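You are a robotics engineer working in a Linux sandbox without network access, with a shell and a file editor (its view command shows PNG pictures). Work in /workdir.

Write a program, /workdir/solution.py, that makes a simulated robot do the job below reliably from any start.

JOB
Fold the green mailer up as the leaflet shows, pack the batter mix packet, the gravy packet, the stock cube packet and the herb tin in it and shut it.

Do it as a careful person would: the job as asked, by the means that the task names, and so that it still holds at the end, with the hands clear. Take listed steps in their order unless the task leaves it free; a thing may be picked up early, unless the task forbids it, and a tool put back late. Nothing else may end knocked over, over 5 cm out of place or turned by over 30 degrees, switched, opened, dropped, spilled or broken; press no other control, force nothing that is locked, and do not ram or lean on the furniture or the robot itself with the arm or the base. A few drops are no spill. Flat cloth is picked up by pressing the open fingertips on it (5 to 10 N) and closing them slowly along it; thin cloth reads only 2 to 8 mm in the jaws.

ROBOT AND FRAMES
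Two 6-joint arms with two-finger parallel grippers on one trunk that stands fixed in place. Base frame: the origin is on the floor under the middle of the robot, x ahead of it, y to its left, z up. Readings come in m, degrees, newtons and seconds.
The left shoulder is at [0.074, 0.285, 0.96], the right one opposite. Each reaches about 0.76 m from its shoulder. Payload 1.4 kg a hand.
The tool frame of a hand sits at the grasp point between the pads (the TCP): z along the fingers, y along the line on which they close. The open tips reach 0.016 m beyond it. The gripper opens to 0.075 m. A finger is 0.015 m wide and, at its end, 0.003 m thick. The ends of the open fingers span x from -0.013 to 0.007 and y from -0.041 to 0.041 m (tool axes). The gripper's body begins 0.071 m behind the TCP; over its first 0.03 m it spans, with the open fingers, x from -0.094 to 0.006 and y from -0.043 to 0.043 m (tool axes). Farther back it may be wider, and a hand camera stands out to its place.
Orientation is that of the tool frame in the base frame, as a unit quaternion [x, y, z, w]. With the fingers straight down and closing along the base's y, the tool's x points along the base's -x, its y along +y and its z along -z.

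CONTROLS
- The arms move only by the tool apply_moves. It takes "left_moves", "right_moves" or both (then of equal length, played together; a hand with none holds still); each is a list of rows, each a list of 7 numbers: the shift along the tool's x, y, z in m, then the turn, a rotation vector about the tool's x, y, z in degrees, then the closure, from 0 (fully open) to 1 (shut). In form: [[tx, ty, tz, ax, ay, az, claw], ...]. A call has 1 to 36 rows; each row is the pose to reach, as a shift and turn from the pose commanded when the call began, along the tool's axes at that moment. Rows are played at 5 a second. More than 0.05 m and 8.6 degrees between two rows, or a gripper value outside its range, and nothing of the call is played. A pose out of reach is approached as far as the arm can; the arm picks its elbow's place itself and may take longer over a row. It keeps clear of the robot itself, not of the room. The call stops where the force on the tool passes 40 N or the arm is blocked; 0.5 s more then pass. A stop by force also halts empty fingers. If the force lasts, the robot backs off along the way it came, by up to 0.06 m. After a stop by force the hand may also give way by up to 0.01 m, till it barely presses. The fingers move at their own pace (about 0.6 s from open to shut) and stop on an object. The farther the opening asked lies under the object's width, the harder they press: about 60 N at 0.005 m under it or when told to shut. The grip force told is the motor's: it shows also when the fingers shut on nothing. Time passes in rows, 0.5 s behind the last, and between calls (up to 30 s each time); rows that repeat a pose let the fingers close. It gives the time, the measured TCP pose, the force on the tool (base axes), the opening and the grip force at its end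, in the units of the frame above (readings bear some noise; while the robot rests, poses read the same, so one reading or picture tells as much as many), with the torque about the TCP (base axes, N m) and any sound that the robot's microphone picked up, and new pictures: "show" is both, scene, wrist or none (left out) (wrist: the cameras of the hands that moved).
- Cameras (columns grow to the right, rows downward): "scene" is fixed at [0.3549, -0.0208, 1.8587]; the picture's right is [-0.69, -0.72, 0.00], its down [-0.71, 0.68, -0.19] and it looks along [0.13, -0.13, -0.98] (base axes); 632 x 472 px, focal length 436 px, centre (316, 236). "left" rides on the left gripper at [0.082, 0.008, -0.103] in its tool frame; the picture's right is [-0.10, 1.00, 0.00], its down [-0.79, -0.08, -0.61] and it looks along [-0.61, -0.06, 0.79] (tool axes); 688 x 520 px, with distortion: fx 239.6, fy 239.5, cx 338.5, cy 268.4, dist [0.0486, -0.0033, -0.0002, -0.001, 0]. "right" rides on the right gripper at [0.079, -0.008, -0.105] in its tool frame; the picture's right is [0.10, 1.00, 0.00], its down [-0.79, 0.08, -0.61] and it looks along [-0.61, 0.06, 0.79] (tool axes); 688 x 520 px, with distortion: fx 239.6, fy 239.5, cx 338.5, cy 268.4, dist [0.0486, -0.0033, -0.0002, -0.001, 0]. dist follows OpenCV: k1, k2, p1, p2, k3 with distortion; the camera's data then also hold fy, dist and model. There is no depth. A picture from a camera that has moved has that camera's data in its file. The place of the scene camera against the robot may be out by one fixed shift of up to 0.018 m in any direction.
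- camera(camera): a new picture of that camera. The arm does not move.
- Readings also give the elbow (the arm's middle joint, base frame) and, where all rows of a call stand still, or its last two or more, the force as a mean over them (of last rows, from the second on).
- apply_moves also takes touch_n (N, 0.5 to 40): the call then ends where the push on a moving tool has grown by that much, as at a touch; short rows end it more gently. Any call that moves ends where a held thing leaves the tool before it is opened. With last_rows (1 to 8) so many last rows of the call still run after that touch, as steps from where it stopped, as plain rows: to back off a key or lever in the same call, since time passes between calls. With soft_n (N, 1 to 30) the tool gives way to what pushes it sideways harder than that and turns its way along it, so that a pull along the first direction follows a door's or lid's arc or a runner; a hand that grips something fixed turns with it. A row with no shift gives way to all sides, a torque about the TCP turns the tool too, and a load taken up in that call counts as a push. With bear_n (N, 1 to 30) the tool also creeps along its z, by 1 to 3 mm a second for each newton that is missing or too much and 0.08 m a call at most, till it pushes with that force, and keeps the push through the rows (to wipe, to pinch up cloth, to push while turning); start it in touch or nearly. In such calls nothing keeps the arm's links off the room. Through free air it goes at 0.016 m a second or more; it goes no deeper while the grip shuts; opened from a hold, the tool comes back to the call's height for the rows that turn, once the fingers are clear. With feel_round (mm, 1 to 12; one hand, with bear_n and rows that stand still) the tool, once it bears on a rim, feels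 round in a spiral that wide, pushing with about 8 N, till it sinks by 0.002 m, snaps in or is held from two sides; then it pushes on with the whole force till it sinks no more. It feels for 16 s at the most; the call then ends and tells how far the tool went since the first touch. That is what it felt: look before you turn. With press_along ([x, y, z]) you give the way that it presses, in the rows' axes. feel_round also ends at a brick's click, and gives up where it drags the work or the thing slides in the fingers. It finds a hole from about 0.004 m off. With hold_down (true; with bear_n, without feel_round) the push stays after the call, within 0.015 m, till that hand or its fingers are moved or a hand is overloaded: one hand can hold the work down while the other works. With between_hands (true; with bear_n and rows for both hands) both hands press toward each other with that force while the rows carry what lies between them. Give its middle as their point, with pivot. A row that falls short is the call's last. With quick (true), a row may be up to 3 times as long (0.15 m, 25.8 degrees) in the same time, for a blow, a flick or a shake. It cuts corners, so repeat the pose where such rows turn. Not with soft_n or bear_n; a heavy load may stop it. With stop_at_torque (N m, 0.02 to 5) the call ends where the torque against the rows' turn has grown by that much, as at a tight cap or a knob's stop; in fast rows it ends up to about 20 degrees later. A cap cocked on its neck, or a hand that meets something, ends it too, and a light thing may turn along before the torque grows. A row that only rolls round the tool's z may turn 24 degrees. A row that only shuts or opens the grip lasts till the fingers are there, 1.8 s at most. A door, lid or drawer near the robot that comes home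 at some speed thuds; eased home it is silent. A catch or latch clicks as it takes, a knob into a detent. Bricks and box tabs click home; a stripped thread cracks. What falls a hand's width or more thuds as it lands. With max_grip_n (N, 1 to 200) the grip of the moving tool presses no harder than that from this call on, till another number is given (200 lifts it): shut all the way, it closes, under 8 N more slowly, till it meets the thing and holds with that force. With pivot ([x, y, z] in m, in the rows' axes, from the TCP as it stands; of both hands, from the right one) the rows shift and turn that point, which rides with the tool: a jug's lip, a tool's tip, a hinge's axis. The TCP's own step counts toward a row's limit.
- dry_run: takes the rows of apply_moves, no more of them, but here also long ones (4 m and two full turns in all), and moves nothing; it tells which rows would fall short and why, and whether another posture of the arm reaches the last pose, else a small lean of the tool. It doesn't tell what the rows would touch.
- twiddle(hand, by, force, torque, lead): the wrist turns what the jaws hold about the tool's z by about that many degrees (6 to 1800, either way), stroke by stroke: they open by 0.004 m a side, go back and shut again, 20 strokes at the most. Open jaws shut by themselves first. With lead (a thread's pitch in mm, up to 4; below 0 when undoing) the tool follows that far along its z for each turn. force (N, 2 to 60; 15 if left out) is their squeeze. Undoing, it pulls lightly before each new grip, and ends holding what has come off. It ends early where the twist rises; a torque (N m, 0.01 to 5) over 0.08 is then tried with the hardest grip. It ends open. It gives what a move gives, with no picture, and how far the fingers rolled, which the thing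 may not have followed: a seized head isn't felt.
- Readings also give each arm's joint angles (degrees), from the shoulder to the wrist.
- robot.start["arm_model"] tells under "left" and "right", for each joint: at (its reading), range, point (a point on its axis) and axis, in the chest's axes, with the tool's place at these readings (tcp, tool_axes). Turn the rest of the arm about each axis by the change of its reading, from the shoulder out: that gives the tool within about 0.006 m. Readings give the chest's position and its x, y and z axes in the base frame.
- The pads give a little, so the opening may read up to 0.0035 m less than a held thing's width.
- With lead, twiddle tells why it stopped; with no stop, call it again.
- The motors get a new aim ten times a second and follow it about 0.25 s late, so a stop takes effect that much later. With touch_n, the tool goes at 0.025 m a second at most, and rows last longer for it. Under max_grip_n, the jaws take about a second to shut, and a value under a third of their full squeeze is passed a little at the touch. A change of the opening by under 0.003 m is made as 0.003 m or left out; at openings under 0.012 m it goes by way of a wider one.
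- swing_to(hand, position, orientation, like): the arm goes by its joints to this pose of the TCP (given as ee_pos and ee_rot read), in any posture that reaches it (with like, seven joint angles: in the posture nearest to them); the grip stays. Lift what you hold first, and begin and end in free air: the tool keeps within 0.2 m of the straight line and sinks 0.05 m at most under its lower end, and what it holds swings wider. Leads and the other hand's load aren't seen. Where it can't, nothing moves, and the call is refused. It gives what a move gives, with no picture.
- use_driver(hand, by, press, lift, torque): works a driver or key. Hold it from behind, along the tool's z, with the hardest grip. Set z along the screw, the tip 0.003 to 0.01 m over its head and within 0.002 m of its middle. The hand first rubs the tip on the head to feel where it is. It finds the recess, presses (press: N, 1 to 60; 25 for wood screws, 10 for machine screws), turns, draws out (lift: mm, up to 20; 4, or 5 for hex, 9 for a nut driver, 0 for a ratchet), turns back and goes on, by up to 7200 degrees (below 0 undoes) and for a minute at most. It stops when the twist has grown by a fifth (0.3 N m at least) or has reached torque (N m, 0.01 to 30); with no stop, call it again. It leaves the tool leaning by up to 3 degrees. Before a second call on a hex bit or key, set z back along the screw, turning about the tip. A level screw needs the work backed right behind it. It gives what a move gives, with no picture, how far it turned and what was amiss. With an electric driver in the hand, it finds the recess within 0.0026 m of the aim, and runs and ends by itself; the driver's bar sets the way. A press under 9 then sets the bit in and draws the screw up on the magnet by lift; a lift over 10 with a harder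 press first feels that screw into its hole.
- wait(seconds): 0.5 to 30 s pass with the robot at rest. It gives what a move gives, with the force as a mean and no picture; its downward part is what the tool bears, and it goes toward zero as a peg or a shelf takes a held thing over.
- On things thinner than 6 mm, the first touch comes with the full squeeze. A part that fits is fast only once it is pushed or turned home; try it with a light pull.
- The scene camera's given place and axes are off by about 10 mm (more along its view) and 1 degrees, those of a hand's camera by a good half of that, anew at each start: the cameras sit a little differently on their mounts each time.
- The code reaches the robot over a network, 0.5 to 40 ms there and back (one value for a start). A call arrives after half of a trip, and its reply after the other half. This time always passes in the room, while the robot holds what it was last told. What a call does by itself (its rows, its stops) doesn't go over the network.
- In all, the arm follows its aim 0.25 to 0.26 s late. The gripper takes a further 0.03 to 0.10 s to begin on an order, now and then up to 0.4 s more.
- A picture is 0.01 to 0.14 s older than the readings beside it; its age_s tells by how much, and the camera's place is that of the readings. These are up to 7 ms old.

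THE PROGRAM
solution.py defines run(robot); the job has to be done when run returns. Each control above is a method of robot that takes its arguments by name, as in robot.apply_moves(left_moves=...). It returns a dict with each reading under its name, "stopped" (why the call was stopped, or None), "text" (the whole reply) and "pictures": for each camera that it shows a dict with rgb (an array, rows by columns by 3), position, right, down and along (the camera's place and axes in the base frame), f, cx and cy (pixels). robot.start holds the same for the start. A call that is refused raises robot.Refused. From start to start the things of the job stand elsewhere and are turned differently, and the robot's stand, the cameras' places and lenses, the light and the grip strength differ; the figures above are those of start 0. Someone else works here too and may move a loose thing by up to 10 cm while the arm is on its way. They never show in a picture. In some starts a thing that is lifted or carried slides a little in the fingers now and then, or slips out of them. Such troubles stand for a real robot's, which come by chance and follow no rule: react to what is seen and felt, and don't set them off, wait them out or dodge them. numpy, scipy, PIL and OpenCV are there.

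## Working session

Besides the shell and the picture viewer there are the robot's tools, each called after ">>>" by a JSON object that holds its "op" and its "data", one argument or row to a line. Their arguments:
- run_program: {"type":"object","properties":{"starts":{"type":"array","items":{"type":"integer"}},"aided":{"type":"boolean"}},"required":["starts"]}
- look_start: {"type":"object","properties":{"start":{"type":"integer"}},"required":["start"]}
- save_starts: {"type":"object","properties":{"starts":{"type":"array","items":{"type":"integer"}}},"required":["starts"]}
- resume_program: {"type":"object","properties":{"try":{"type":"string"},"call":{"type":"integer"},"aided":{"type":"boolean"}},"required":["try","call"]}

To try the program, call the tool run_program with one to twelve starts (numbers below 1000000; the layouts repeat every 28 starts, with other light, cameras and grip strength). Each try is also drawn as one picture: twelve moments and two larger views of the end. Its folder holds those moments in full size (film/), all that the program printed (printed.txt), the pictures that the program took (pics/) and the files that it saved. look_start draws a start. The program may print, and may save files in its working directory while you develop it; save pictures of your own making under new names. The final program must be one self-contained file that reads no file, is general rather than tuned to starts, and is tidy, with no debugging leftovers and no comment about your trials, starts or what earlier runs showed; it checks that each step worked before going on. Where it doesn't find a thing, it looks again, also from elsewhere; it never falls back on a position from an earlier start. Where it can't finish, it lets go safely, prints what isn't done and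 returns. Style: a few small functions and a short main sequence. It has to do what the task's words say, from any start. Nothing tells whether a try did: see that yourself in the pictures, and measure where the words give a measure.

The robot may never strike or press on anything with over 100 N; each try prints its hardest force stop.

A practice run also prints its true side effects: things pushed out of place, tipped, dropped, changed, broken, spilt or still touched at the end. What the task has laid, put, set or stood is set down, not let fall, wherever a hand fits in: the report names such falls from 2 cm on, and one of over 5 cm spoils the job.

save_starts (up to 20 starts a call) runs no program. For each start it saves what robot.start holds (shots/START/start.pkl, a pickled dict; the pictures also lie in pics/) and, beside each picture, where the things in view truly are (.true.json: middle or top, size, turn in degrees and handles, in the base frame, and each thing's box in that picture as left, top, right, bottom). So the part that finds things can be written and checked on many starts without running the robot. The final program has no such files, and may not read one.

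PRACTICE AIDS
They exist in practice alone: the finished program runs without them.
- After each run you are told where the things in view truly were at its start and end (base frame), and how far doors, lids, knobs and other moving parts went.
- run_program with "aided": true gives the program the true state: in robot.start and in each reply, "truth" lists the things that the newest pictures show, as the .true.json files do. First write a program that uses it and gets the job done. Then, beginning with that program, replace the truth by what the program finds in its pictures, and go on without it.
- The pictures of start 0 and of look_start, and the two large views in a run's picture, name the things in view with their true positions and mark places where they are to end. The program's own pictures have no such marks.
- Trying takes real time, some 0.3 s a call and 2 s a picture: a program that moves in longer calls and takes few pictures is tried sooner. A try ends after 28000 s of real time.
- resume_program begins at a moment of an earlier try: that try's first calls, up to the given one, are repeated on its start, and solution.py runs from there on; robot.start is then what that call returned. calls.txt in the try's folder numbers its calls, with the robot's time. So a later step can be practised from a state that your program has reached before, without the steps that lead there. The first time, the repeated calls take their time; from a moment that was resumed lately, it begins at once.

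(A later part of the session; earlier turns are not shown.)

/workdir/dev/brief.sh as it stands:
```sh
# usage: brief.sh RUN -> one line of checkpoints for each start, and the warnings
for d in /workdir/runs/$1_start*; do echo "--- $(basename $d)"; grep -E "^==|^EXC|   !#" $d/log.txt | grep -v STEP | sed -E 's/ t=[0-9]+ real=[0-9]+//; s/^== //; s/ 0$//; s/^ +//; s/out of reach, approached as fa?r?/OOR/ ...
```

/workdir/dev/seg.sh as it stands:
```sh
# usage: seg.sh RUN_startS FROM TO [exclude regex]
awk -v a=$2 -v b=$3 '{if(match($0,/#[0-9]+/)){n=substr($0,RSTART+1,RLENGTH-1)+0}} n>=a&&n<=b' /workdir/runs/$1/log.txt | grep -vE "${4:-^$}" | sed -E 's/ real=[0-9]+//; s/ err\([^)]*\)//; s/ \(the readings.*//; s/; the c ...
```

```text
truly, parts that move: green mailer right front ear turns from 90 (shut) to 0 (open) degrees: -0 at the start, -55.5 to 155.9 on the way, 89.6 at the end; green mailer right wall top turns from 90 (shut) to 0 (open) degrees: 0 at the start, 0 to 98 on the way, 82.3 at the end; green mailer right outer wall turns from 90 (shut) to 0 (open) degrees: 0 at the start, -0.1 to 90.4 on the way, 89.6 at the end; green mailer right inner wall turns from 90 (shut) to 0 (open) degrees: 0 at the start, 0 to 100.1 on the way, 97 at the end; green mailer front wall turns from 90 (shut) to 0 (open) degrees: 0 at the start, 0 to 154.7 on the way, 89.2 at the end; green mailer right back ear turns from 90 (shut) to 0 (open) degrees: 0 at the start, -52.6 to 159.1 on the way, 90 at the end; green mailer back wall turns from 90 (shut) to 0 (open) degrees: -0 at the start, -0 to 155.1 on the way, 91.2 at the end; green mailer left front ear turns from 90 (shut) to 0 (open) degrees: -0 at the start, -57.2 to 154.7 on the way, 89.6 at the end
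== #902 END t=1212 real=2250

start 69: the program ran to its end; ended at 1194 s after 894 calls; force stops 0; side effects: none; picture: runs/128_start69/film.png
truly, at the start (base frame, m): green mailer middle [0.454, 0.107, 0.741], turned -37.0 degrees; batter mix packet middle [0.509, -0.339, 0.755], turned 94.0 degrees; green mailer inside top [0.457, 0.11, 0.743], turned -37.0 degrees; gravy packet middle [0.583, -0.337, 0.754], turned 89.0 degrees; stock cube packet middle [0.657, -0.336, 0.753], turned 93.0 degrees; herb tin middle [0.731, -0.334, 0.754], turned 88.0 degrees; green mailer left front ear middle [0.288, 0.111, 0.741], turned to -0.0 degrees (shut 90.0, open 0.0); green mailer front wall middle [0.394, 0.029, 0.741], turned to 0.0 degrees (shut 90.0, open 0.0); green mailer left outer wall middle [0.342, 0.193, 0.741], turned to 0.0 degrees (shut 90.0, open 0.0); green mailer left wall top middle [0.314, 0.215, 0.741], turned to 0.0 degrees (shut 90.0, open 0.0); green mailer left inner wall middle [0.286, 0.236, 0.741], turned to 0.0 degrees (shut 90.0, open 0.0); green mailer right front ear middle [0.502, -0.052, 0.741], turned to -0.0 degrees (shut 90.0, open 0.0); green mailer left back ear middle [0.407, 0.267, 0.741], turned to 0.0 degrees (shut 90.0, open 0.0); green mailer back wall middle [0.515, 0.186, 0.741], turned to -0.0 degrees (shut 90.0, open 0.0); green mailer right outer wall middle [0.566, 0.022, 0.741], turned to 0.0 degrees (shut 90.0, open 0.0); green mailer right wall top middle [0.595, 0.0, 0.741], turned to 0.0 degrees (shut 90.0, open 0.0)
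truly, at the end (base frame, m): green mailer middle [0.389, 0.183, 0.741], turned -93.0 degrees; batter mix packet middle [0.367, 0.214, 0.754], turned -94.0 degrees; green mailer inside top [0.393, 0.183, 0.743], turned -93.0 degrees; gravy packet middle [0.42, 0.141, 0.753], turned -95.0 degrees; stock cube packet middle [0.428, 0.23, 0.752], turned -94.0 degrees; herb tin middle [0.365, 0.141, 0.753], turned 87.0 degrees; green mailer left lid wing middle [0.435, 0.303, 0.868], turned to -3.4 degrees (shut 90.0, open 0.0); green mailer right lid wing middle [0.421, 0.061, 0.867], turned to 6.4 degrees (shut 90.0, open 0.0); green mailer left wall top middle [0.393, 0.288, 0.807], turned to 82.3 degrees (shut 90.0, open 0.0); green mailer right wall top middle [0.384, 0.078, 0.806], turned to 91.4 degrees (shut 90.0, open 0.0); green mailer left outer wall middle [0.394, 0.292, 0.774], turned to 89.6 degrees (shut 90.0, open 0.0); green mailer left inner wall middle [0.393, 0.285, 0.775], turned to 97.0 degrees (shut 90.0, open 0.0); green mailer left front ear middle [0.356, 0.29, 0.773], turned to 89.6 degrees (shut 90.0, open 0.0); green mailer right outer wall middle [0.384, 0.075, 0.774], turned to 89.6 degrees (shut 90.0, open 0.0); green mailer right inner wall middle [0.384, 0.082, 0.774], turned to 88.0 degrees (shut 90.0, open 0.0); green mailer right back ear middle [0.42, 0.077, 0.772], turned to 89.6 degrees (shut 90.0, open 0.0)
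truly, parts that move: green mailer left front ear turns from 90 (shut) to 0 (open) degrees: -0 at the start, -61.1 to 159.4 on the way, 89.6 at the end; green mailer front wall turns from 90 (shut) to 0 (open) degrees: 0 at the start, 0 to 155.8 on the way, 89.2 at the end; green mailer left outer wall turns from 90 (shut) to 0 (open) degrees: 0 at the start, 0 to 90.4 on the way, 89.6 at the end; green mailer left wall top turns from 90 (shut) to 0 (open) degrees: 0 at the start, 0 to 99.6 on the way, 82.3 at the end; green mailer left inner wall turns from 90 (shut) to 0 (open) degrees: 0 at the start, 0 to 100.2 on the way, 97 at the end; green mailer right front ear turns from 90 (shut) to 0 (open) degrees: -0 at the start, -56.3 to 157 on the way, 89.6 at the end; green mailer left back ear turns from 90 (shut) to 0 (open) degrees: 0 at the start, -52.5 to 156.5 on the way, 89.6 at the end; green mailer back wall turns from 90 (shut) to 0 (open) degrees: -0 at the start, -0 to 155.3 on the way, 90.8 at the end
== #894 fold_flaps right 3 t=1194 real=2186

start 77: the program ran to its end; ended at 1437 s after 1075 calls; force stops 2, the hardest at 173 N; side effects: none; picture: runs/128_start77/film.png
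truly, at the start (base frame, m): green mailer middle [0.414, 0.092, 0.741], turned -101.0 degrees; batter mix packet middle [0.533, -0.244, 0.755], turned -33.0 degrees; green mailer inside top [0.418, 0.091, 0.743], turned -101.0 degrees; gravy packet middle [0.489, -0.304, 0.754], turned -38.0 degrees; stock cube packet middle [0.445, -0.363, 0.753], turned -34.0 degrees; herb tin middle [0.401, -0.423, 0.754], turned -39.0 degrees; green mailer right front ear middle [0.291, -0.021, 0.741], turned to -0.0 degrees (shut 90.0, open 0.0); green mailer front wall middle [0.317, 0.112, 0.741], turned to 0.0 degrees (shut 90.0, open 0.0); green mailer right outer wall middle [0.386, -0.046, 0.741], turned to 0.0 degrees (shut 90.0, open 0.0); green mailer right wall top middle [0.378, -0.081, 0.741], turned to 0.0 degrees (shut 90.0, open 0.0); green mailer right inner wall middle [0.371, -0.116, 0.741], turned to 0.0 degrees (shut 90.0, open 0.0); small steel tray middle [0.469, -0.331, 0.746], turned -36.0 degrees; green mailer right back ear middle [0.483, -0.06, 0.741], turned to 0.0 degrees (shut 90.0, open 0.0); green mailer back wall middle [0.511, 0.072, 0.741], turned to -0.0 degrees (shut 90.0, open 0.0); green mailer left front ear middle [0.345, 0.243, 0.741], turned to -0.0 degrees (shut 90.0, open 0.0); green mailer left outer wall middle [0.442, 0.23, 0.741], turned to 0.0 degrees (shut 90.0, open 0.0)
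truly, at the end (base frame, m): green mailer middle [0.396, 0.303, 0.742], turned -57.0 degrees; batter mix packet middle [0.363, 0.321, 0.754], turned 122.0 degrees; gravy packet middle [0.441, 0.29, 0.754], turned 118.0 degrees; stock cube packet middle [0.401, 0.371, 0.753], turned 125.0 degrees; herb tin middle [0.388, 0.235, 0.753], turned 121.0 degrees; green mailer left lid wing middle [0.345, 0.383, 0.835], turned to 95.4 degrees (shut 90.0, open 0.0); green mailer left wall top middle [0.338, 0.39, 0.806], turned to 90.7 degrees (shut 90.0, open 0.0); green mailer left outer wall middle [0.336, 0.393, 0.774], turned to 89.6 degrees (shut 90.0, open 0.0); green mailer left front ear middle [0.307, 0.37, 0.773], turned to 89.6 degrees (shut 90.0, open 0.0); green mailer left inner wall middle [0.34, 0.387, 0.774], turned to 88.6 degrees (shut 90.0, open 0.0); green mailer tuck flap middle [0.354, 0.275, 0.877], turned to 83.6 degrees (shut 90.0, open 0.0); green mailer right lid wing middle [0.483, 0.221, 0.863], turned to -36.0 degrees (shut 90.0, open 0.0); green mailer lid middle [0.412, 0.313, 0.851], turned to 46.2 degrees (shut 90.0, open 0.0); green mailer right wall top middle [0.453, 0.215, 0.806], turned to 94.8 degrees (shut 90.0, open 0.0); green mailer right outer wall middle [0.455, 0.212, 0.774], turned to 89.6 degrees (shut 90.0, open 0.0); green mailer front wall middle [0.34, 0.266, 0.774], turned to 89.5 degrees (shut 90.0, open 0.0)
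truly, parts that move: green mailer right front ear turns from 90 (shut) to 0 (open) degrees: -0 at the start, -57.1 to 156.4 on the way, 89.6 at the end; green mailer front wall turns from 90 (shut) to 0 (open) degrees: 0 at the start, 0 to 155.6 on the way, 89.5 at the end; green mailer right outer wall turns from 90 (shut) to 0 (open) degrees: 0 at the start, 0 to 90.4 on the way, 89.6 at the end; green mailer right wall top turns from 90 (shut) to 0 (open) degrees: 0 at the start, 0 to 98.6 on the way, 94.8 at the end; green mailer right inner wall turns from 90 (shut) to 0 (open) degrees: 0 at the start, 0 to 99.7 on the way, 85.1 at the end; green mailer right back ear turns from 90 (shut) to 0 (open) degrees: 0 at the start, -56.5 to 157.8 on the way, 89.6 at the end; green mailer back wall turns from 90 (shut) to 0 (open) degrees: -0 at the start, -0 to 156.5 on the way, 90.2 at the end; green mailer left front ear turns from 90 (shut) to 0 (open) degrees: -0 at the start, -60.4 to 158.1 on the way, 89.6 at the end
Stopped in crease_tuck: stopped in row 3 (right hand): the force on the tool passed its limit at 173 N (the readings are from after the stop); the commanded pose is now the measured one
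Stopped in swing_lid_shut: stopped in row 5 (right hand): the force on the tool passed its limit at 80 N (the readings are from after the stop); the commanded pose is now the measured one
== #1075 swing_lid_shut 3 t=1437 real=2674

start 78: the program ran to its end; ended at 1204 s after 906 calls; force stops 0; side effects: none; picture: runs/128_start78/film.png
truly, at the start (base frame, m): green mailer middle [0.424, 0.2, 0.741], turned -27.0 degrees; batter mix packet middle [0.523, -0.161, 0.755], turned 16.0 degrees; green mailer inside top [0.426, 0.203, 0.743], turned -27.0 degrees; gravy packet middle [0.54, -0.233, 0.754], turned 11.0 degrees; stock cube packet middle [0.557, -0.305, 0.753], turned 15.0 degrees; herb tin middle [0.574, -0.377, 0.754], turned 10.0 degrees; green mailer front wall middle [0.379, 0.111, 0.741], turned to 0.0 degrees (shut 90.0, open 0.0); green mailer left front ear middle [0.259, 0.173, 0.741], turned to -0.0 degrees (shut 90.0, open 0.0); green mailer left outer wall middle [0.298, 0.263, 0.741], turned to -0.0 degrees (shut 90.0, open 0.0); green mailer left wall top middle [0.266, 0.279, 0.741], turned to -0.0 degrees (shut 90.0, open 0.0); green mailer right front ear middle [0.5, 0.052, 0.741], turned to -0.0 degrees (shut 90.0, open 0.0); green mailer left inner wall middle [0.234, 0.295, 0.741], turned to -0.0 degrees (shut 90.0, open 0.0); green mailer back wall middle [0.469, 0.288, 0.741], turned to -0.0 degrees (shut 90.0, open 0.0); green mailer right outer wall middle [0.55, 0.136, 0.741], turned to 0.0 degrees (shut 90.0, open 0.0); green mailer left back ear middle [0.347, 0.348, 0.741], turned to 0.0 degrees (shut 90.0, open 0.0); green mailer right wall top middle [0.582, 0.12, 0.741], turned to 0.0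 degrees (shut 90.0, open 0.0)
truly, at the end (base frame, m): green mailer middle [0.392, 0.199, 0.741], turned -93.0 degrees; green mailer left wall top middle [0.397, 0.304, 0.807], turned to 81.8 degrees (shut 90.0, open 0.0); green mailer left outer wall middle [0.397, 0.307, 0.774], turned to 89.6 degrees (shut 90.0, open 0.0); green mailer left lid wing middle [0.396, 0.292, 0.78], turned to 98.1 degrees (shut 90.0, open 0.0); green mailer left inner wall middle [0.397, 0.3, 0.775], turned to 97.5 degrees (shut 90.0, open 0.0); green mailer right wall top middle [0.387, 0.094, 0.807], turned to 82.4 degrees (shut 90.0, open 0.0); green mailer right outer wall middle [0.387, 0.091, 0.774], turned to 89.6 degrees (shut 90.0, open 0.0); green mailer right inner wall middle [0.387, 0.098, 0.775], turned to 97.0 degrees (shut 90.0, open 0.0); green mailer right lid wing middle [0.387, 0.102, 0.78], turned to 91.1 degrees (shut 90.0, open 0.0); green mailer lid middle [0.392, 0.199, 0.804], turned to 91.2 degrees (shut 90.0, open 0.0); green mailer front wall middle [0.325, 0.202, 0.774], turned to 89.5 degrees (shut 90.0, open 0.0); green mailer tuck flap middle [0.328, 0.202, 0.773], turned to 88.4 degrees (shut 90.0, open 0.0); green mailer back wall middle [0.458, 0.196, 0.774], turned to 90.8 degrees (shut 90.0, open 0.0); small steel tray middle [0.549, -0.266, 0.746], turned 14.0 degrees
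truly, parts that move: green mailer front wall turns from 90 (shut) to 0 (open) degrees: 0 at the start, 0 to 155.4 on the way, 89.5 at the end; green mailer left front ear turns from 90 (shut) to 0 (open) degrees: -0 at the start, -59.5 to 160.2 on the way, 89.6 at the end; green mailer left outer wall turns from 90 (shut) to 0 (open) degrees: -0 at the start, -0 to 90.5 on the way, 89.6 at the end; green mailer left wall top turns from 90 (shut) to 0 (open) degrees: -0 at the start, -0 to 99.6 on the way, 81.8 at the end; green mailer right front ear turns from 90 (shut) to 0 (open) degrees: -0 at the start, -55.7 to 156.2 on the way, 89.6 at the end; green mailer left inner wall turns from 90 (shut) to 0 (open) degrees: -0 at the start, -0 to 99.7 on the way, 97.5 at the end; green mailer back wall turns from 90 (shut) to 0 (open) degrees: -0 at the start, -0 to 155.5 on the way, 90.8 at the end; green mailer right outer wall turns from 90 (shut) to 0 (open) degrees: 0 at the start, 0 to 90.4 on the way, 89.6 at the end
== #906 END t=1204 real=2247

start 79: the program ran to its end; ended at 1103 s after 827 calls; force stops 0; side effects: none; picture: runs/128_start79/film.png
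truly, at the start (base frame, m): green mailer middle [0.483, 0.165, 0.741], turned -150.0 degrees; batter mix packet middle [0.577, -0.483, 0.755], turned -173.0 degrees; green mailer inside top [0.485, 0.162, 0.743], turned -150.0 degrees; gravy packet middle [0.572, -0.409, 0.754], turned -179.0 degrees; stock cube packet middle [0.568, -0.335, 0.753], turned -174.0 degrees; herb tin middle [0.563, -0.261, 0.754], turned -180.0 degrees; green mailer right inner wall middle [0.299, 0.06, 0.741], turned to 0.0 degrees (shut 90.0, open 0.0); green mailer right wall top middle [0.329, 0.077, 0.741], turned to 0.0 degrees (shut 90.0, open 0.0); green mailer right outer wall middle [0.36, 0.095, 0.741], turned to 0.0 degrees (shut 90.0, open 0.0); green mailer right front ear middle [0.317, 0.183, 0.741], turned to -0.0 degrees (shut 90.0, open 0.0); green mailer right back ear middle [0.414, 0.014, 0.741], turned to 0.0 degrees (shut 90.0, open 0.0); green mailer right lid wing middle [0.476, -0.067, 0.741], turned to 0.0 degrees (shut 90.0, open 0.0); green mailer front wall middle [0.433, 0.251, 0.741], turned to 0.0 degrees (shut 90.0, open 0.0); green mailer back wall middle [0.532, 0.079, 0.741], turned to -0.0 degrees (shut 90.0, open 0.0); green mailer lid middle [0.58, -0.005, 0.741], turned to 0.0 degrees (shut 90.0, open 0.0); green mailer tuck flap middle [0.627, -0.086, 0.741], turned to -0.0 degrees (shut 90.0, open 0.0)
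truly, at the end (base frame, m): green mailer middle [0.392, 0.188, 0.741], turned -94.0 degrees; batter mix packet middle [0.376, 0.222, 0.754], turned -93.0 degrees; green mailer inside top [0.396, 0.188, 0.743], turned -94.0 degrees; gravy packet middle [0.425, 0.148, 0.753], turned -96.0 degrees; stock cube packet middle [0.432, 0.228, 0.752], turned -98.0 degrees; herb tin middle [0.367, 0.133, 0.753], turned -93.0 degrees; green mailer left lid wing middle [0.442, 0.306, 0.868], turned to -3.4 degrees (shut 90.0, open 0.0); green mailer right lid wing middle [0.42, 0.065, 0.866], turned to 8.4 degrees (shut 90.0, open 0.0); green mailer left wall top middle [0.4, 0.293, 0.807], turned to 82.7 degrees (shut 90.0, open 0.0); green mailer right wall top middle [0.385, 0.083, 0.806], turned to 91.9 degrees (shut 90.0, open 0.0); green mailer left outer wall middle [0.4, 0.296, 0.774], turned to 89.6 degrees (shut 90.0, open 0.0); green mailer left inner wall middle [0.399, 0.289, 0.775], turned to 96.6 degrees (shut 90.0, open 0.0); green mailer left front ear middle [0.363, 0.296, 0.773], turned to 89.6 degrees (shut 90.0, open 0.0); green mailer right outer wall middle [0.385, 0.08, 0.774], turned to 89.6 degrees (shut 90.0, open 0.0); green mailer right inner wall middle [0.385, 0.087, 0.774], turned to 87.5 degrees (shut 90.0, open 0.0); green mailer tuck flap middle [0.397, 0.188, 0.953], turned to -1.0 degrees (shut 90.0, open 0.0)
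truly, parts that move: green mailer right inner wall turns from 90 (shut) to 0 (open) degrees: 0 at the start, -0.9 to 105.4 on the way, 87.5 at the end; green mailer right wall top turns from 90 (shut) to 0 (open) degrees: 0 at the start, -1.1 to 99 on the way, 91.9 at the end; green mailer right outer wall turns from 90 (shut) to 0 (open) degrees: 0 at the start, -0.4 to 90.4 on the way, 89.6 at the end; green mailer right front ear turns from 90 (shut) to 0 (open) degrees: -0 at the start, -40.2 to 156.4 on the way, 89.6 at the end; green mailer right back ear turns from 90 (shut) to 0 (open) degrees: 0 at the start, -45.6 to 159.6 on the way, 89.6 at the end; green mailer right lid wing turns from 90 (shut) to 0 (open) degrees: 0 at the start, 0 to 23.5 on the way, 8.4 at the end; green mailer front wall turns from 90 (shut) to 0 (open) degrees: 0 at the start, 0 to 150.1 on the way, 89.2 at the end; green mailer back wall turns from 90 (shut) to 0 (open) degrees: -0 at the start, -0 to 153.2 on the way, 90.9 at the end
== #827 fold_flaps right 3 t=1103 real=2111

start 80: the program ran to its end; ended at 1232 s after 917 calls; force stops 0; side effects: none; picture: runs/128_start80/film.png
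truly, at the start (base frame, m): green mailer middle [0.408, 0.207, 0.741], turned -109.0 degrees; batter mix packet middle [0.427, -0.161, 0.755], turned 16.0 degrees; green mailer inside top [0.411, 0.205, 0.743], turned -109.0 degrees; gravy packet middle [0.443, -0.233, 0.754], turned 11.0 degrees; stock cube packet middle [0.46, -0.305, 0.753], turned 15.0 degrees; herb tin middle [0.477, -0.377, 0.754], turned 10.0 degrees; green mailer right outer wall middle [0.362, 0.073, 0.741], turned to 0.0 degrees (shut 90.0, open 0.0); green mailer right front ear middle [0.272, 0.111, 0.741], turned to -0.0 degrees (shut 90.0, open 0.0); green mailer right wall top middle [0.351, 0.039, 0.741], turned to 0.0 degrees (shut 90.0, open 0.0); small steel tray middle [0.451, -0.266, 0.746], turned 13.0 degrees; green mailer right inner wall middle [0.339, 0.006, 0.741], turned to 0.0 degrees (shut 90.0, open 0.0); green mailer right back ear middle [0.457, 0.048, 0.741], turned to 0.0 degrees (shut 90.0, open 0.0); green mailer front wall middle [0.314, 0.239, 0.741], turned to 0.0 degrees (shut 90.0, open 0.0); green mailer back wall middle [0.501, 0.175, 0.741], turned to -0.0 degrees (shut 90.0, open 0.0); green mailer right lid wing middle [0.556, 0.028, 0.741], turned to 0.0 degrees (shut 90.0, open 0.0); green mailer lid middle [0.594, 0.143, 0.741], turned to 0.0 degrees (shut 90.0, open 0.0)
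truly, at the end (base frame, m): green mailer left wall top middle [0.405, 0.289, 0.807], turned to 82.6 degrees (shut 90.0, open 0.0); green mailer left outer wall middle [0.405, 0.293, 0.774], turned to 89.6 degrees (shut 90.0, open 0.0); green mailer left lid wing middle [0.405, 0.28, 0.78], turned to 92.7 degrees (shut 90.0, open 0.0); green mailer left inner wall middle [0.405, 0.286, 0.775], turned to 96.7 degrees (shut 90.0, open 0.0); green mailer right wall top middle [0.408, 0.079, 0.807], turned to 81.7 degrees (shut 90.0, open 0.0); green mailer right outer wall middle [0.408, 0.076, 0.774], turned to 89.6 degrees (shut 90.0, open 0.0); green mailer right inner wall middle [0.408, 0.083, 0.775], turned to 97.6 degrees (shut 90.0, open 0.0); green mailer right lid wing middle [0.408, 0.092, 0.78], turned to 101.4 degrees (shut 90.0, open 0.0); green mailer lid middle [0.407, 0.184, 0.804], turned to 90.9 degrees (shut 90.0, open 0.0); green mailer tuck flap middle [0.343, 0.183, 0.773], turned to 88.8 degrees (shut 90.0, open 0.0); green mailer front wall middle [0.34, 0.183, 0.774], turned to 89.2 degrees (shut 90.0, open 0.0); green mailer back wall middle [0.472, 0.185, 0.774], turned to 91.1 degrees (shut 90.0, open 0.0); small steel tray middle [0.451, -0.266, 0.746], turned 13.0 degrees
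truly, parts that move: green mailer right outer wall turns from 90 (shut) to 0 (open) degrees: 0 at the start, 0 to 90.4 on the way, 89.6 at the end; green mailer right front ear turns from 90 (shut) to 0 (open) degrees: -0 at the start, -37.6 to 161.6 on the way, 89.6 at the end; green mailer right wall top turns from 90 (shut) to 0 (open) degrees: 0 at the start, 0 to 98.4 on the way, 81.7 at the end; green mailer right inner wall turns from 90 (shut) to 0 (open) degrees: 0 at the start, 0 to 101.2 on the way, 97.6 at the end; green mailer right back ear turns from 90 (shut) to 0 (open) degrees: 0 at the start, -36 to 157.6 on the way, 89.7 at the end; green mailer front wall turns from 90 (shut) to 0 (open) degrees: 0 at the start, 0 to 149.5 on the way, 89.2 at the end; green mailer back wall turns from 90 (shut) to 0 (open) degrees: -0 at the start, -0 to 150.5 on the way, 91.1 at the end; green mailer right lid wing turns from 90 (shut) to 0 (open) degrees: 0 at the start, 0 to 172 on the way, 101.4 at the end
== #917 END t=1232 real=2292

start 82: the program ran to its end; ended at 1096 s after 809 calls; force stops 0; side effects: none; picture: runs/128_start82/film.png
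truly, at the start (base frame, m): green mailer middle [0.388, 0.104, 0.741], turned -56.0 degrees; batter mix packet middle [0.546, -0.287, 0.755], turned -73.0 degrees; green mailer inside top [0.391, 0.106, 0.743], turned -56.0 degrees; gravy packet middle [0.474, -0.305, 0.754], turned -78.0 degrees; stock cube packet middle [0.402, -0.323, 0.753], turned -74.0 degrees; herb tin middle [0.331, -0.342, 0.754], turned -79.0 degrees; green mailer front wall middle [0.306, 0.049, 0.741], turned to 0.0 degrees (shut 90.0, open 0.0); green mailer left front ear middle [0.231, 0.161, 0.741], turned to -0.0 degrees (shut 90.0, open 0.0); green mailer right front ear middle [0.382, -0.062, 0.741], turned to -0.0 degrees (shut 90.0, open 0.0); green mailer left outer wall middle [0.309, 0.221, 0.741], turned to 0.0 degrees (shut 90.0, open 0.0); green mailer right outer wall middle [0.466, -0.013, 0.741], turned to 0.0 degrees (shut 90.0, open 0.0); green mailer left wall top middle [0.289, 0.251, 0.741], turned to 0.0 degrees (shut 90.0, open 0.0); green mailer right wall top middle [0.486, -0.043, 0.741], turned to 0.0 degrees (shut 90.0, open 0.0); small steel tray middle [0.441, -0.314, 0.746], turned -76.0 degrees; green mailer back wall middle [0.47, 0.159, 0.741], turned to -0.0 degrees (shut 90.0, open 0.0); green mailer left inner wall middle [0.269, 0.28, 0.741], turned to 0.0 degrees (shut 90.0, open 0.0)
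truly, at the end (base frame, m): green mailer middle [0.392, 0.188, 0.741], turned -92.0 degrees; batter mix packet middle [0.376, 0.216, 0.754], turned 88.0 degrees; green mailer inside top [0.396, 0.188, 0.743], turned -92.0 degrees; gravy packet middle [0.425, 0.145, 0.753], turned 89.0 degrees; stock cube packet middle [0.431, 0.229, 0.752], turned 88.0 degrees; herb tin middle [0.369, 0.136, 0.753], turned 89.0 degrees; green mailer left lid wing middle [0.437, 0.308, 0.869], turned to -3.4 degrees (shut 90.0, open 0.0); green mailer right lid wing middle [0.427, 0.066, 0.867], turned to 6.3 degrees (shut 90.0, open 0.0); green mailer left wall top middle [0.395, 0.293, 0.807], turned to 82.7 degrees (shut 90.0, open 0.0); green mailer right wall top middle [0.389, 0.083, 0.806], turned to 91.2 degrees (shut 90.0, open 0.0); green mailer left outer wall middle [0.395, 0.296, 0.774], turned to 89.6 degrees (shut 90.0, open 0.0); green mailer left inner wall middle [0.395, 0.289, 0.775], turned to 96.6 degrees (shut 90.0, open 0.0); green mailer left front ear middle [0.358, 0.294, 0.773], turned to 89.6 degrees (shut 90.0, open 0.0); green mailer right outer wall middle [0.389, 0.079, 0.774], turned to 89.6 degrees (shut 90.0, open 0.0); green mailer right inner wall middle [0.389, 0.087, 0.774], turned to 88.1 degrees (shut 90.0, open 0.0); green mailer tuck flap middle [0.398, 0.188, 0.954], turned to -1.0 degrees (shut 90.0, open 0.0)
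truly, parts that move: green mailer front wall turns from 90 (shut) to 0 (open) degrees: 0 at the start, 0 to 153.9 on the way, 89.2 at the end; green mailer left front ear turns from 90 (shut) to 0 (open) degrees: -0 at the start, -54.6 to 157.2 on the way, 89.6 at the end; green mailer right front ear turns from 90 (shut) to 0 (open) degrees: -0 at the start, -52.2 to 153.8 on the way, 89.6 at the end; green mailer left outer wall turns from 90 (shut) to 0 (open) degrees: 0 at the start, 0 to 90.4 on the way, 89.6 at the end; green mailer right outer wall turns from 90 (shut) to 0 (open) degrees: 0 at the start, 0 to 90.4 on the way, 89.6 at the end; green mailer left wall top turns from 90 (shut) to 0 (open) degrees: 0 at the start, 0 to 99.6 on the way, 82.7 at the end; green mailer right wall top turns from 90 (shut) to 0 (open) degrees: 0 at the start, 0 to 99.7 on the way, 91.2 at the end; green mailer back wall turns from 90 (shut) to 0 (open) degrees: -0 at the start, -0 to 150.7 on the way, 90.9 at the end
== #809 fold_flaps right 3 t=1096 real=2053

start 57: the program ran to its end; ended at 1221 s after 910 calls; force stops 0; side effects: none; picture: runs/128_start57/film.png
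truly, at the start (base frame, m): green mailer middle [0.416, 0.127, 0.741], turned -109.0 degrees; batter mix packet middle [0.386, -0.205, 0.755], turned 83.0 degrees; green mailer inside top [0.42, 0.126, 0.743], turned -109.0 degrees; gravy packet middle [0.459, -0.218, 0.754], turned 78.0 degrees; stock cube packet middle [0.532, -0.231, 0.753], turned 82.0 degrees; herb tin middle [0.605, -0.245, 0.754], turned 77.0 degrees; green mailer right front ear middle [0.279, 0.032, 0.741], turned to -0.0 degrees (shut 90.0, open 0.0); green mailer right outer wall middle [0.37, -0.006, 0.741], turned to 0.0 degrees (shut 90.0, open 0.0); green mailer right wall top middle [0.358, -0.04, 0.741], turned to 0.0 degrees (shut 90.0, open 0.0); green mailer right inner wall middle [0.346, -0.073, 0.741], turned to 0.0 degrees (shut 90.0, open 0.0); green mailer front wall middle [0.323, 0.16, 0.741], turned to 0.0 degrees (shut 90.0, open 0.0); green mailer right back ear middle [0.464, -0.033, 0.741], turned to 0.0 degrees (shut 90.0, open 0.0); green mailer back wall middle [0.51, 0.094, 0.741], turned to -0.0 degrees (shut 90.0, open 0.0); green mailer left front ear middle [0.368, 0.287, 0.741], turned to -0.0 degrees (shut 90.0, open 0.0); green mailer left outer wall middle [0.462, 0.26, 0.741], turned to 0.0 degrees (shut 90.0, open 0.0); green mailer right lid wing middle [0.563, -0.053, 0.741], turned to 0.0 degrees (shut 90.0, open 0.0)
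truly, at the end (base frame, m): green mailer left wall top middle [0.39, 0.296, 0.807], turned to 81.2 degrees (shut 90.0, open 0.0); green mailer left outer wall middle [0.389, 0.299, 0.774], turned to 89.6 degrees (shut 90.0, open 0.0); green mailer left lid wing middle [0.389, 0.286, 0.78], turned to 94.3 degrees (shut 90.0, open 0.0); green mailer left inner wall middle [0.39, 0.292, 0.776], turned to 98.1 degrees (shut 90.0, open 0.0); green mailer right wall top middle [0.393, 0.085, 0.807], turned to 81.6 degrees (shut 90.0, open 0.0); green mailer right outer wall middle [0.393, 0.082, 0.774], turned to 89.6 degrees (shut 90.0, open 0.0); green mailer right inner wall middle [0.393, 0.089, 0.775], turned to 97.7 degrees (shut 90.0, open 0.0); green mailer right lid wing middle [0.393, 0.093, 0.78], turned to 89.1 degrees (shut 90.0, open 0.0); green mailer lid middle [0.392, 0.191, 0.804], turned to 90.8 degrees (shut 90.0, open 0.0); green mailer tuck flap middle [0.328, 0.19, 0.773], turned to 88.8 degrees (shut 90.0, open 0.0); green mailer front wall middle [0.325, 0.189, 0.774], turned to 89.2 degrees (shut 90.0, open 0.0); green mailer back wall middle [0.457, 0.192, 0.774], turned to 91.2 degrees (shut 90.0, open 0.0); small steel tray middle [0.493, -0.224, 0.746], turned 80.0 degrees
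truly, parts that move: green mailer right front ear turns from 90 (shut) to 0 (open) degrees: -0 at the start, -71.9 to 156.6 on the way, 89.6 at the end; green mailer right outer wall turns from 90 (shut) to 0 (open) degrees: 0 at the start, 0 to 90.4 on the way, 89.6 at the end; green mailer right wall top turns from 90 (shut) to 0 (open) degrees: 0 at the start, 0 to 98.9 on the way, 81.6 at the end; green mailer right inner wall turns from 90 (shut) to 0 (open) degrees: 0 at the start, 0 to 107.3 on the way, 97.7 at the end; green mailer front wall turns from 90 (shut) to 0 (open) degrees: 0 at the start, 0 to 159.3 on the way, 89.2 at the end; green mailer right back ear turns from 90 (shut) to 0 (open) degrees: 0 at the start, -47.1 to 152 on the way, 89.9 at the end; green mailer back wall turns from 90 (shut) to 0 (open) degrees: -0 at the start, -0 to 153.5 on the way, 91.2 at the end; green mailer left front ear turns from 90 (shut) to 0 (open) degrees: -0 at the start, -71.9 to 162.6 on the way, 89.6 at the end
Stopped in pack_item: the jaws missed the gravy packet
== #910 END t=1220 real=2244

start 58: the program ran to its end; ended at 1308 s after 954 calls; force stops 0; side effects: none; picture: runs/128_start58/film.png
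truly, at the start (base frame, m): green mailer middle [0.401, 0.178, 0.741], turned -127.0 degrees; batter mix packet middle [0.578, -0.393, 0.755], turned -154.0 degrees; green mailer inside top [0.404, 0.176, 0.743], turned -127.0 degrees; gravy packet middle [0.548, -0.325, 0.754], turned -159.0 degrees; stock cube packet middle [0.519, -0.257, 0.753], turned -155.0 degrees; herb tin middle [0.49, -0.189, 0.754], turned -160.0 degrees; green mailer right outer wall middle [0.317, 0.065, 0.741], turned to 0.0 degrees (shut 90.0, open 0.0); green mailer right wall top middle [0.295, 0.037, 0.741], turned to 0.0 degrees (shut 90.0, open 0.0); green mailer right front ear middle [0.242, 0.129, 0.741], turned to -0.0 degrees (shut 90.0, open 0.0); green mailer right inner wall middle [0.274, 0.008, 0.741], turned to 0.0 degrees (shut 90.0, open 0.0); green mailer right back ear middle [0.399, 0.012, 0.741], turned to 0.0 degrees (shut 90.0, open 0.0); green mailer front wall middle [0.322, 0.237, 0.741], turned to 0.0 degrees (shut 90.0, open 0.0); green mailer back wall middle [0.48, 0.119, 0.741], turned to -0.0 degrees (shut 90.0, open 0.0); green mailer right lid wing middle [0.487, -0.037, 0.741], turned to 0.0 degrees (shut 90.0, open 0.0); green mailer lid middle [0.558, 0.061, 0.741], turned to 0.0 degrees (shut 90.0, open 0.0); green mailer left outer wall middle [0.485, 0.292, 0.741], turned to 0.0 degrees (shut 90.0, open 0.0)
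truly, at the end (base frame, m): green mailer left wall top middle [0.43, 0.293, 0.807], turned to 80.8 degrees (shut 90.0, open 0.0); green mailer left outer wall middle [0.43, 0.296, 0.774], turned to 89.6 degrees (shut 90.0, open 0.0); green mailer left lid wing middle [0.429, 0.281, 0.78], turned to 98.4 degrees (shut 90.0, open 0.0); green mailer left inner wall middle [0.43, 0.289, 0.776], turned to 98.5 degrees (shut 90.0, open 0.0); green mailer right wall top middle [0.404, 0.084, 0.807], turned to 79.7 degrees (shut 90.0, open 0.0); green mailer right outer wall middle [0.403, 0.081, 0.774], turned to 89.7 degrees (shut 90.0, open 0.0); green mailer right inner wall middle [0.404, 0.088, 0.776], turned to 99.6 degrees (shut 90.0, open 0.0); green mailer right lid wing middle [0.405, 0.093, 0.78], turned to 91.1 degrees (shut 90.0, open 0.0); green mailer lid middle [0.418, 0.189, 0.804], turned to 91.3 degrees (shut 90.0, open 0.0); green mailer front wall middle [0.35, 0.197, 0.774], turned to 89.4 degrees (shut 90.0, open 0.0); green mailer tuck flap middle [0.354, 0.197, 0.773], turned to 88.2 degrees (shut 90.0, open 0.0); green mailer back wall middle [0.482, 0.18, 0.774], turned to 90.7 degrees (shut 90.0, open 0.0); small steel tray middle [0.535, -0.294, 0.746], turned -157.0 degrees
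truly, parts that move: green mailer right outer wall turns from 90 (shut) to 0 (open) degrees: 0 at the start, 0 to 90.4 on the way, 89.7 at the end; green mailer right wall top turns from 90 (shut) to 0 (open) degrees: 0 at the start, -0.6 to 97.9 on the way, 79.7 at the end; green mailer right front ear turns from 90 (shut) to 0 (open) degrees: -0 at the start, -56.2 to 155.1 on the way, 89.6 at the end; green mailer right inner wall turns from 90 (shut) to 0 (open) degrees: 0 at the start, -0.5 to 110.8 on the way, 99.6 at the end; green mailer right back ear turns from 90 (shut) to 0 (open) degrees: 0 at the start, -60.3 to 159.1 on the way, 89.8 at the end; green mailer front wall turns from 90 (shut) to 0 (open) degrees: 0 at the start, 0 to 155.6 on the way, 89.4 at the end; green mailer back wall turns from 90 (shut) to 0 (open) degrees: -0 at the start, -0 to 157.5 on the way, 90.7 at the end; green mailer right lid wing turns from 90 (shut) to 0 (open) degrees: 0 at the start, -0.1 to 157.8 on the way, 91.1 at the end
== #954 END t=1308 real=2457

start 60: the program ran to its end; ended at 1377 s after 1015 calls; force stops 1, the hardest at 42 N; side effects: none; picture: runs/128_start60/film.png
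truly, at the start (base frame, m): green mailer middle [0.298, 0.075, 0.741], turned -42.0 degrees; batter mix packet middle [0.422, -0.267, 0.755], turned 45.0 degrees; green mailer inside top [0.3, 0.078, 0.743], turned -42.0 degrees; gravy packet middle [0.471, -0.322, 0.754], turned 40.0 degrees; stock cube packet middle [0.52, -0.377, 0.753], turned 44.0 degrees; herb tin middle [0.57, -0.432, 0.754], turned 39.0 degrees; green mailer front wall middle [0.232, 0.002, 0.741], turned to 0.0 degrees (shut 90.0, open 0.0); green mailer right front ear middle [0.332, -0.087, 0.741], turned to -0.0 degrees (shut 90.0, open 0.0); green mailer right outer wall middle [0.402, -0.019, 0.741], turned to 0.0 degrees (shut 90.0, open 0.0); green mailer back wall middle [0.364, 0.149, 0.741], turned to -0.0 degrees (shut 90.0, open 0.0); green mailer left front ear middle [0.132, 0.093, 0.741], turned to -0.0 degrees (shut 90.0, open 0.0); green mailer left outer wall middle [0.193, 0.17, 0.741], turned to 0.0 degrees (shut 90.0, open 0.0); green mailer right wall top middle [0.429, -0.043, 0.741], turned to 0.0 degrees (shut 90.0, open 0.0); small steel tray middle [0.494, -0.347, 0.746], turned 42.0 degrees; green mailer right back ear middle [0.463, 0.058, 0.741], turned to 0.0 degrees (shut 90.0, open 0.0); green mailer left wall top middle [0.166, 0.194, 0.741], turned to 0.0 degrees (shut 90.0, open 0.0)
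truly, at the end (base frame, m): green mailer middle [0.397, 0.172, 0.741], turned -91.0 degrees; batter mix packet middle [0.38, 0.205, 0.754], turned 91.0 degrees; herb tin middle [0.376, 0.126, 0.753], turned 90.0 degrees; green mailer left lid wing middle [0.395, 0.27, 0.823], turned to 88.3 degrees (shut 90.0, open 0.0); green mailer left wall top middle [0.399, 0.277, 0.806], turned to 92.9 degrees (shut 90.0, open 0.0); green mailer left outer wall middle [0.399, 0.28, 0.774], turned to 89.6 degrees (shut 90.0, open 0.0); green mailer left inner wall middle [0.399, 0.273, 0.774], turned to 86.5 degrees (shut 90.0, open 0.0); green mailer right lid wing middle [0.392, 0.077, 0.823], turned to 94.4 degrees (shut 90.0, open 0.0); green mailer right wall top middle [0.395, 0.067, 0.807], turned to 88.3 degrees (shut 90.0, open 0.0); green mailer tuck flap middle [0.325, 0.173, 0.875], turned to 39.1 degrees (shut 90.0, open 0.0); green mailer lid middle [0.408, 0.172, 0.842], turned to 55.6 degrees (shut 90.0, open 0.0); green mailer right outer wall middle [0.395, 0.063, 0.774], turned to 89.6 degrees (shut 90.0, open 0.0); green mailer front wall middle [0.331, 0.173, 0.774], turned to 90.8 degrees (shut 90.0, open 0.0); green mailer back wall middle [0.463, 0.171, 0.774], turned to 91.1 degrees (shut 90.0, open 0.0); small steel tray middle [0.494, -0.347, 0.746], turned 42.0 degrees
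truly, parts that move: green mailer front wall turns from 90 (shut) to 0 (open) degrees: 0 at the start, 0 to 154.1 on the way, 90.8 at the end; green mailer right front ear turns from 90 (shut) to 0 (open) degrees: -0 at the start, -52.2 to 158.1 on the way, 89.6 at the end; green mailer right outer wall turns from 90 (shut) to 0 (open) degrees: 0 at the start, 0 to 90.4 on the way, 89.6 at the end; green mailer back wall turns from 90 (shut) to 0 (open) degrees: -0 at the start, -0 to 152.8 on the way, 91.1 at the end; green mailer left front ear turns from 90 (shut) to 0 (open) degrees: -0 at the start, -55.2 to 156.7 on the way, 89.6 at the end; green mailer left outer wall turns from 90 (shut) to 0 (open) degrees: 0 at the start, 0 to 90.4 on the way, 89.6 at the end; green mailer right wall top turns from 90 (shut) to 0 (open) degrees: 0 at the start, 0 to 98.3 on the way, 88.3 at the end; green mailer right back ear turns from 90 (shut) to 0 (open) degrees: 0 at the start, -44.1 to 156.7 on the way, 90 at the end
Stopped in swing_lid_shut: stopped in row 8 (left hand): the force on the tool passed its limit at 42 N (the readings are from after the stop); the commanded pose is now the measured one
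== #1015 swing_lid_shut 3 t=1377 real=2632
```

```bash
cd /workdir; cp -r src src_128; bash dev/brief.sh 128 34 | sed -E 's/#[0-9]+ (raise_front|lift_front_edge|lift_lid|pinch_up_wing|raise_back|carry_mailer|slide_blank|crease_side [LR]|flatten_wing L)\|//g; s/!#[0-9]+ heard click, click\|/cc|/g; s/pack_item //g' | cut -c1-700
```

```text
--- 128_start57
#44 slide_blank 1|!#139 GAP 7|#240 fold_flaps R|#296 fold_flaps L|#349 fold_side R|#376 set_back R|cc|#429 fold_side L|cc|#523 gravy|#579 gravy 1|#623 stock|#660 batte|#703 herb |#777 fold_flaps R|#808 fold_flaps L|#839 swing_lid_shut|#839 crease_tuck|!#897 stopped stopped in row 1 (le|#910 END|
--- 128_start58
#43 slide_blank 1|#240 fold_flaps R|#290 fold_flaps R 1|#319 fold_flaps L|#369 fold_side R|#369 fold_flaps R|#425 set_back R|cc|#486 fold_side L|cc|#575 gravy|#643 stock|#680 batte|#721 herb |#791 fold_flaps R|#822 fold_flaps L|#853 swing_lid_shut|#853 crease_tuck|#921 swing_lid_shut 1|#954 END|
--- 128_start60
#50 slide_blank 1|#248 fold_flaps R|#298 fold_flaps L|#345 fold_side R|#372 set_back R|cc|#427 fold_side L|cc|#518 gravy|#585 stock|#623 batte|#664 herb |#735 fold_flaps R|#765 fold_flaps R 1|#796 fold_flaps R 2|#847 fold_flaps L|#878 swing_lid_shut|#878 crease_tuck|!#938 stopped stopped in row 8 (le|#950 swing_lid_shut 1|#983 swing_lid_shut 2|#1015 swing_lid_shut 3|
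--- 128_start61
#221 fold_flaps R|#271 fold_flaps L|#319 fold_side R|#346 set_back R|cc|#401 fold_side L|cc|#494 gravy|#560 stock|#603 batte|#667 herb |#770 fold_flaps R|#800 fold_flaps L|#831 swing_lid_shut|#831 crease_tuck|!#887 stopped stopped in row 8 (le|#902 END|
--- 128_start66
#213 fold_flaps R|#263 fold_flaps L|#313 fold_side R|#340 set_back R|cc|#393 fold_side L|cc|#483 gravy|#547 batte|#635 stock|#741 herb |#887 fold_flaps R|#917 fold_flaps R 1|#966 fold_flaps L|#998 swing_lid_shut|#998 crease_tuck|!#1055 stopped stopped in row 6 (l|#1069 END|
--- 128_start69
#49 slide_blank 1|#70 slide_blank 2|#265 fold_flaps R|#315 fold_flaps L|#370 fold_side R|#397 set_back R|cc|#451 fold_side L|cc|#542 gravy|#609 batte|#650 stock|#707 herb |#801 fold_flaps R|#832 fold_flaps R 1|#863 fold_flaps R 2|#894 fold_flaps R 3|
--- 128_start71
#215 fold_flaps R|#265 fold_flaps L|#312 fold_side R|#339 set_back R|cc|#393 fold_side L|cc|#491 gravy|#565 stock|#605 batte|#646 herb |#719 fold_flaps R|#750 fold_flaps R 1|#780 fold_flaps L|#812 swing_lid_shut|#812 crease_tuck|!#868 stopped stopped in row 8 (le|#883 END|
--- 128_start77
!#144 GAP 6|#219 fold_flaps R|#290 fold_flaps L|#338 fold_side R|#365 set_back R|cc|#420 fold_side L|cc|#516 gravy|#588 stock|#630 batte|#670 herb |#743 fold_flaps R|#774 fold_flaps R 1|#804 fold_flaps L|#835 fold_flaps L 1|#865 swing_lid_shut|#865 crease_tuck|!#914 stopped stopped in row 3 (ri|#926 crease_tuck 1|#1009 swing_lid_shut 1|!#1030 stopped stopped in row 5 (r|#1039 swing_lid_shut 2|#1075 swing_lid_shut 3|
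--- 128_start78
#224 fold_flaps R|#280 fold_flaps L|#335 fold_side R|#362 set_back R|cc|#434 fold_side L|cc|#525 gravy|#591 stock|#629 batte|#669 herb |#744 fold_flaps R|#775 fold_flaps L|#805 swing_lid_shut|#805 crease_tuck|#873 swing_lid_shut 1|#906 END|
--- 128_start79
#51 slide_blank 1|#248 fold_flaps R|#298 fold_flaps L|#345 fold_side R|#372 set_back R|cc|#426 fold_side L|cc|#517 gravy|#585 stock|#623 batte|#664 herb |#735 fold_flaps R|#766 fold_flaps R 1|#797 fold_flaps R 2|#827 fold_flaps R 3|
--- 128_start80
#216 fold_flaps R|#260 fold_flaps L|!#281 GAP 5|!#282 GAP 3|!#283 GAP 3|#308 fold_side R|#335 set_back R|cc|#391 fold_side L|cc|#483 gravy|#551 stock|#591 batte|#656 herb |#759 fold_flaps R|#789 fold_flaps R 1|#818 fold_flaps L|#849 swing_lid_shut|#849 crease_tuck|#917 END|
--- 128_start82
#219 fold_flaps R|#263 fold_flaps L|#311 fold_side R|#338 set_back R|cc|#391 fold_side L|cc|#488 gravy|#560 stock|#603 batte|#644 herb |#717 fold_flaps R|#747 fold_flaps R 1|#778 fold_flaps R 2|#809 fold_flaps R 3|
```

```bash
cd /workdir; for a in "82 717 778" "79 735 766" "71 719 780" "77 743 865"; do set -- $a; echo "-- $1"; bash dev/seg.sh 128_start$1 $2 $3 'grip|withdraw|LOOK [lr] ' | cut -c1-120; done
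```

```text
-- 82
#717 LOOK slr 0.76 at(382 182 -90)
== #717 fold_flaps right 0 t=958
#727 fold_flap r(130 104 108) e(0 -1 -1) F(1 -2 0) g0 
#736 fold_flap r(65 66 134) e(5 -6 2) F(7 -3 7) g0 M+(-3 2 2 t0) F=88 Lid=28 RW=6 RT=84 
#738 fold_flap r(107 42 136) e(2 13 5) F(-1 3 1) g0 RW=9 RI=95 
#739 fold_flap r(133 10 199) e(-1 0 1) F(-1 0 -1) g0 RW=5 
#747 LOOK slr 0.80 at(387 186 -89) RW~6/5
== #747 fold_flaps right 1 t=1004
#758 fold_flap r(132 86 104) e(2 -4 -4) F(1 -4 0) g0 
#767 fold_flap r(58 52 124) e(-2 -4 -7) F(2 -1 1) g0 Lid=35 LT=83 RT=90 
#769 fold_flap r(105 30 128) e(0 17 9) F(-1 4 1) g0 RW=7 RI=90 
#770 fold_flap r(132 0 192) e(-2 6 5) F(-2 1 1) g0 
#778 LOOK slr 0.86 at(390 189 -90) RW~8/6
== #778 fold_flaps right 2 t=1050
-- 79
#735 LOOK slr 0.79 at(380 181 -91)
== #735 fold_flaps right 0 t=963
#746 fold_flap r(129 106 112) e(-1 1 3) F(1 -1 1) g0 
#755 fold_flap r(62 69 139) e(2 -3 7) F(8 -4 8) g0 M+(-5 3 3 t0) Lid=28 RW=6 RT=85 
#757 fold_flap r(104 42 137) e(-1 13 6) F(-2 3 0) g0 RW=10 
#758 fold_flap r(131 12 202) e(-3 3 3) F(-1 0 0) g0 RW=6 
#766 LOOK slr 0.79 at(384 186 -90) RW~8/6 RI=94
== #766 fold_flaps right 1 t=1010
-- 71
#719 LOOK slr 0.82 at(383 182 -91)
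== #719 fold_flaps right 0 t=950
#730 fold_flap r(130 103 105) e(0 -3 -4) F(1 -2 0) g0 
#739 fold_flap r(80 77 125) e(20 7 -7) F(15 0 4) g0 M+(-17 14 8 t0) RW=45 RT=87 RI=93 
#741 fold_flap r(109 45 132) e(4 17 2) F(-1 3 0) g0 M+(11 -9 -6 t2) F=91 RW=31 
#742 fold_flap r(130 12 199) e(-3 4 2) F(-1 0 1) g0 F=89 RW=23 
#750 LOOK slr 0.71 at(386 192 -89) RW~23/23
== #750 fold_flaps right 1 t=997
#761 fold_flap r(142 73 98) e(3 -7 -8) F(1 -4 0) g0 
#769 fold_flap r(58 59 131) e(-1 -3 0) F(3 -3 -1) g0 M+(-2 3 1 t0) Lid=-0 RW=154 
#771 fold_flap r(108 24 118) e(3 6 -5) F(-1 2 0) g0 RW=89 
#772 fold_flap r(129 2 191) e(-5 3 0) F(-1 1 0) g0 
#780 LOOK slr 0.74 at(390 195 -88) RW~91/89
== #780 fold_flaps left 0 t=1043
-- 77
#743 LOOK slr 0.83 at(382 180 -90)
== #743 fold_flaps right 0 t=983
#754 fold_flap r(132 104 107) e(2 -2 -2) F(3 -3 -2) g0 
#763 fold_flap r(50 64 131) e(-11 -8 -1) F(4 0 1) g0 M+(-3 2 2 t2) F=91 Lid=28 RW=17 RT=90 
#765 fold_flap r(108 43 133) e(3 15 3) F(-2 4 0) g0 RW=19 RI=89 
#766 fold_flap r(132 12 199) e(-2 3 1) F(-2 1 -1) g0 F=88 B=91 RW=16 
#774 LOOK slr 0.79 at(384 184 -90) RW~21/16
== #774 fold_flaps right 1 t=1028
#785 fold_flap r(139 75 100) e(2 -3 -5) F(1 -3 -1) g0 
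#793 fold_flap r(51 45 127) e(-9 -11 -4) F(2 -1 1) g0 F=90 Lid=35 RT=94 
#795 fold_flap r(102 33 129) e(-3 20 11) F(-1 3 1) g0 RW=19 
#796 fold_flap r(130 0 192) e(-4 6 5) F(-1 1 0) g0 F=88 
#801 travel<stand_back r(200 -38 149) e(0 2 -1) F(-1 1 0) g0 RI=85 
#804 LOOK slr 0.83 at(385 188 -91) RW~91/19
== #804 fold_flaps left 0 t=1074
#814 fold_flap l(-130 91 111) e(0 -1 2) F(0 0 1) g0 
#824 fold_flap l(-58 50 131) e(4 3 1) F(1 -4 3) g0 M+(-1 -2 1 t0) Lid=-14 LW=128 LT=91 
#826 fold_flap l(-107 13 115) e(-2 3 0) F(0 -1 1) g0 LW=72 LI=88 
#827 fold_flap l(-126 -15 182) e(0 1 -2) F(0 0 -1) g0 B=89 
#835 LOOK slr 0.67 at(382 188 -91) LW~71/72 RW~96/19
== #835 fold_flaps left 1 t=1112
#846 fold_flap l(-143 48 125) e(1 -1 -1) F(-1 0 2) g0 
#854 fold_flap l(-61 72 130) e(0 -1 -3) F(-1 -3 1) g0 Lid=-10 LW=165 
#856 fold_flap l(-110 36 129) e(-5 5 -2) F(1 -2 -1) g0 Lid=-3 LW=97 
#857 fold_flap l(-128 8 198) e(-1 3 -3) F(0 1 -1) g0 
#865 LOOK slr 0.74 at(382 186 -91) LW~95/96 RW~97/19
== #865 STEP fold the tuck flap and shut the lid t=1147
== #865 swing_lid_shut 0 t=1147
== #865 crease_tuck 0 t=1147
```

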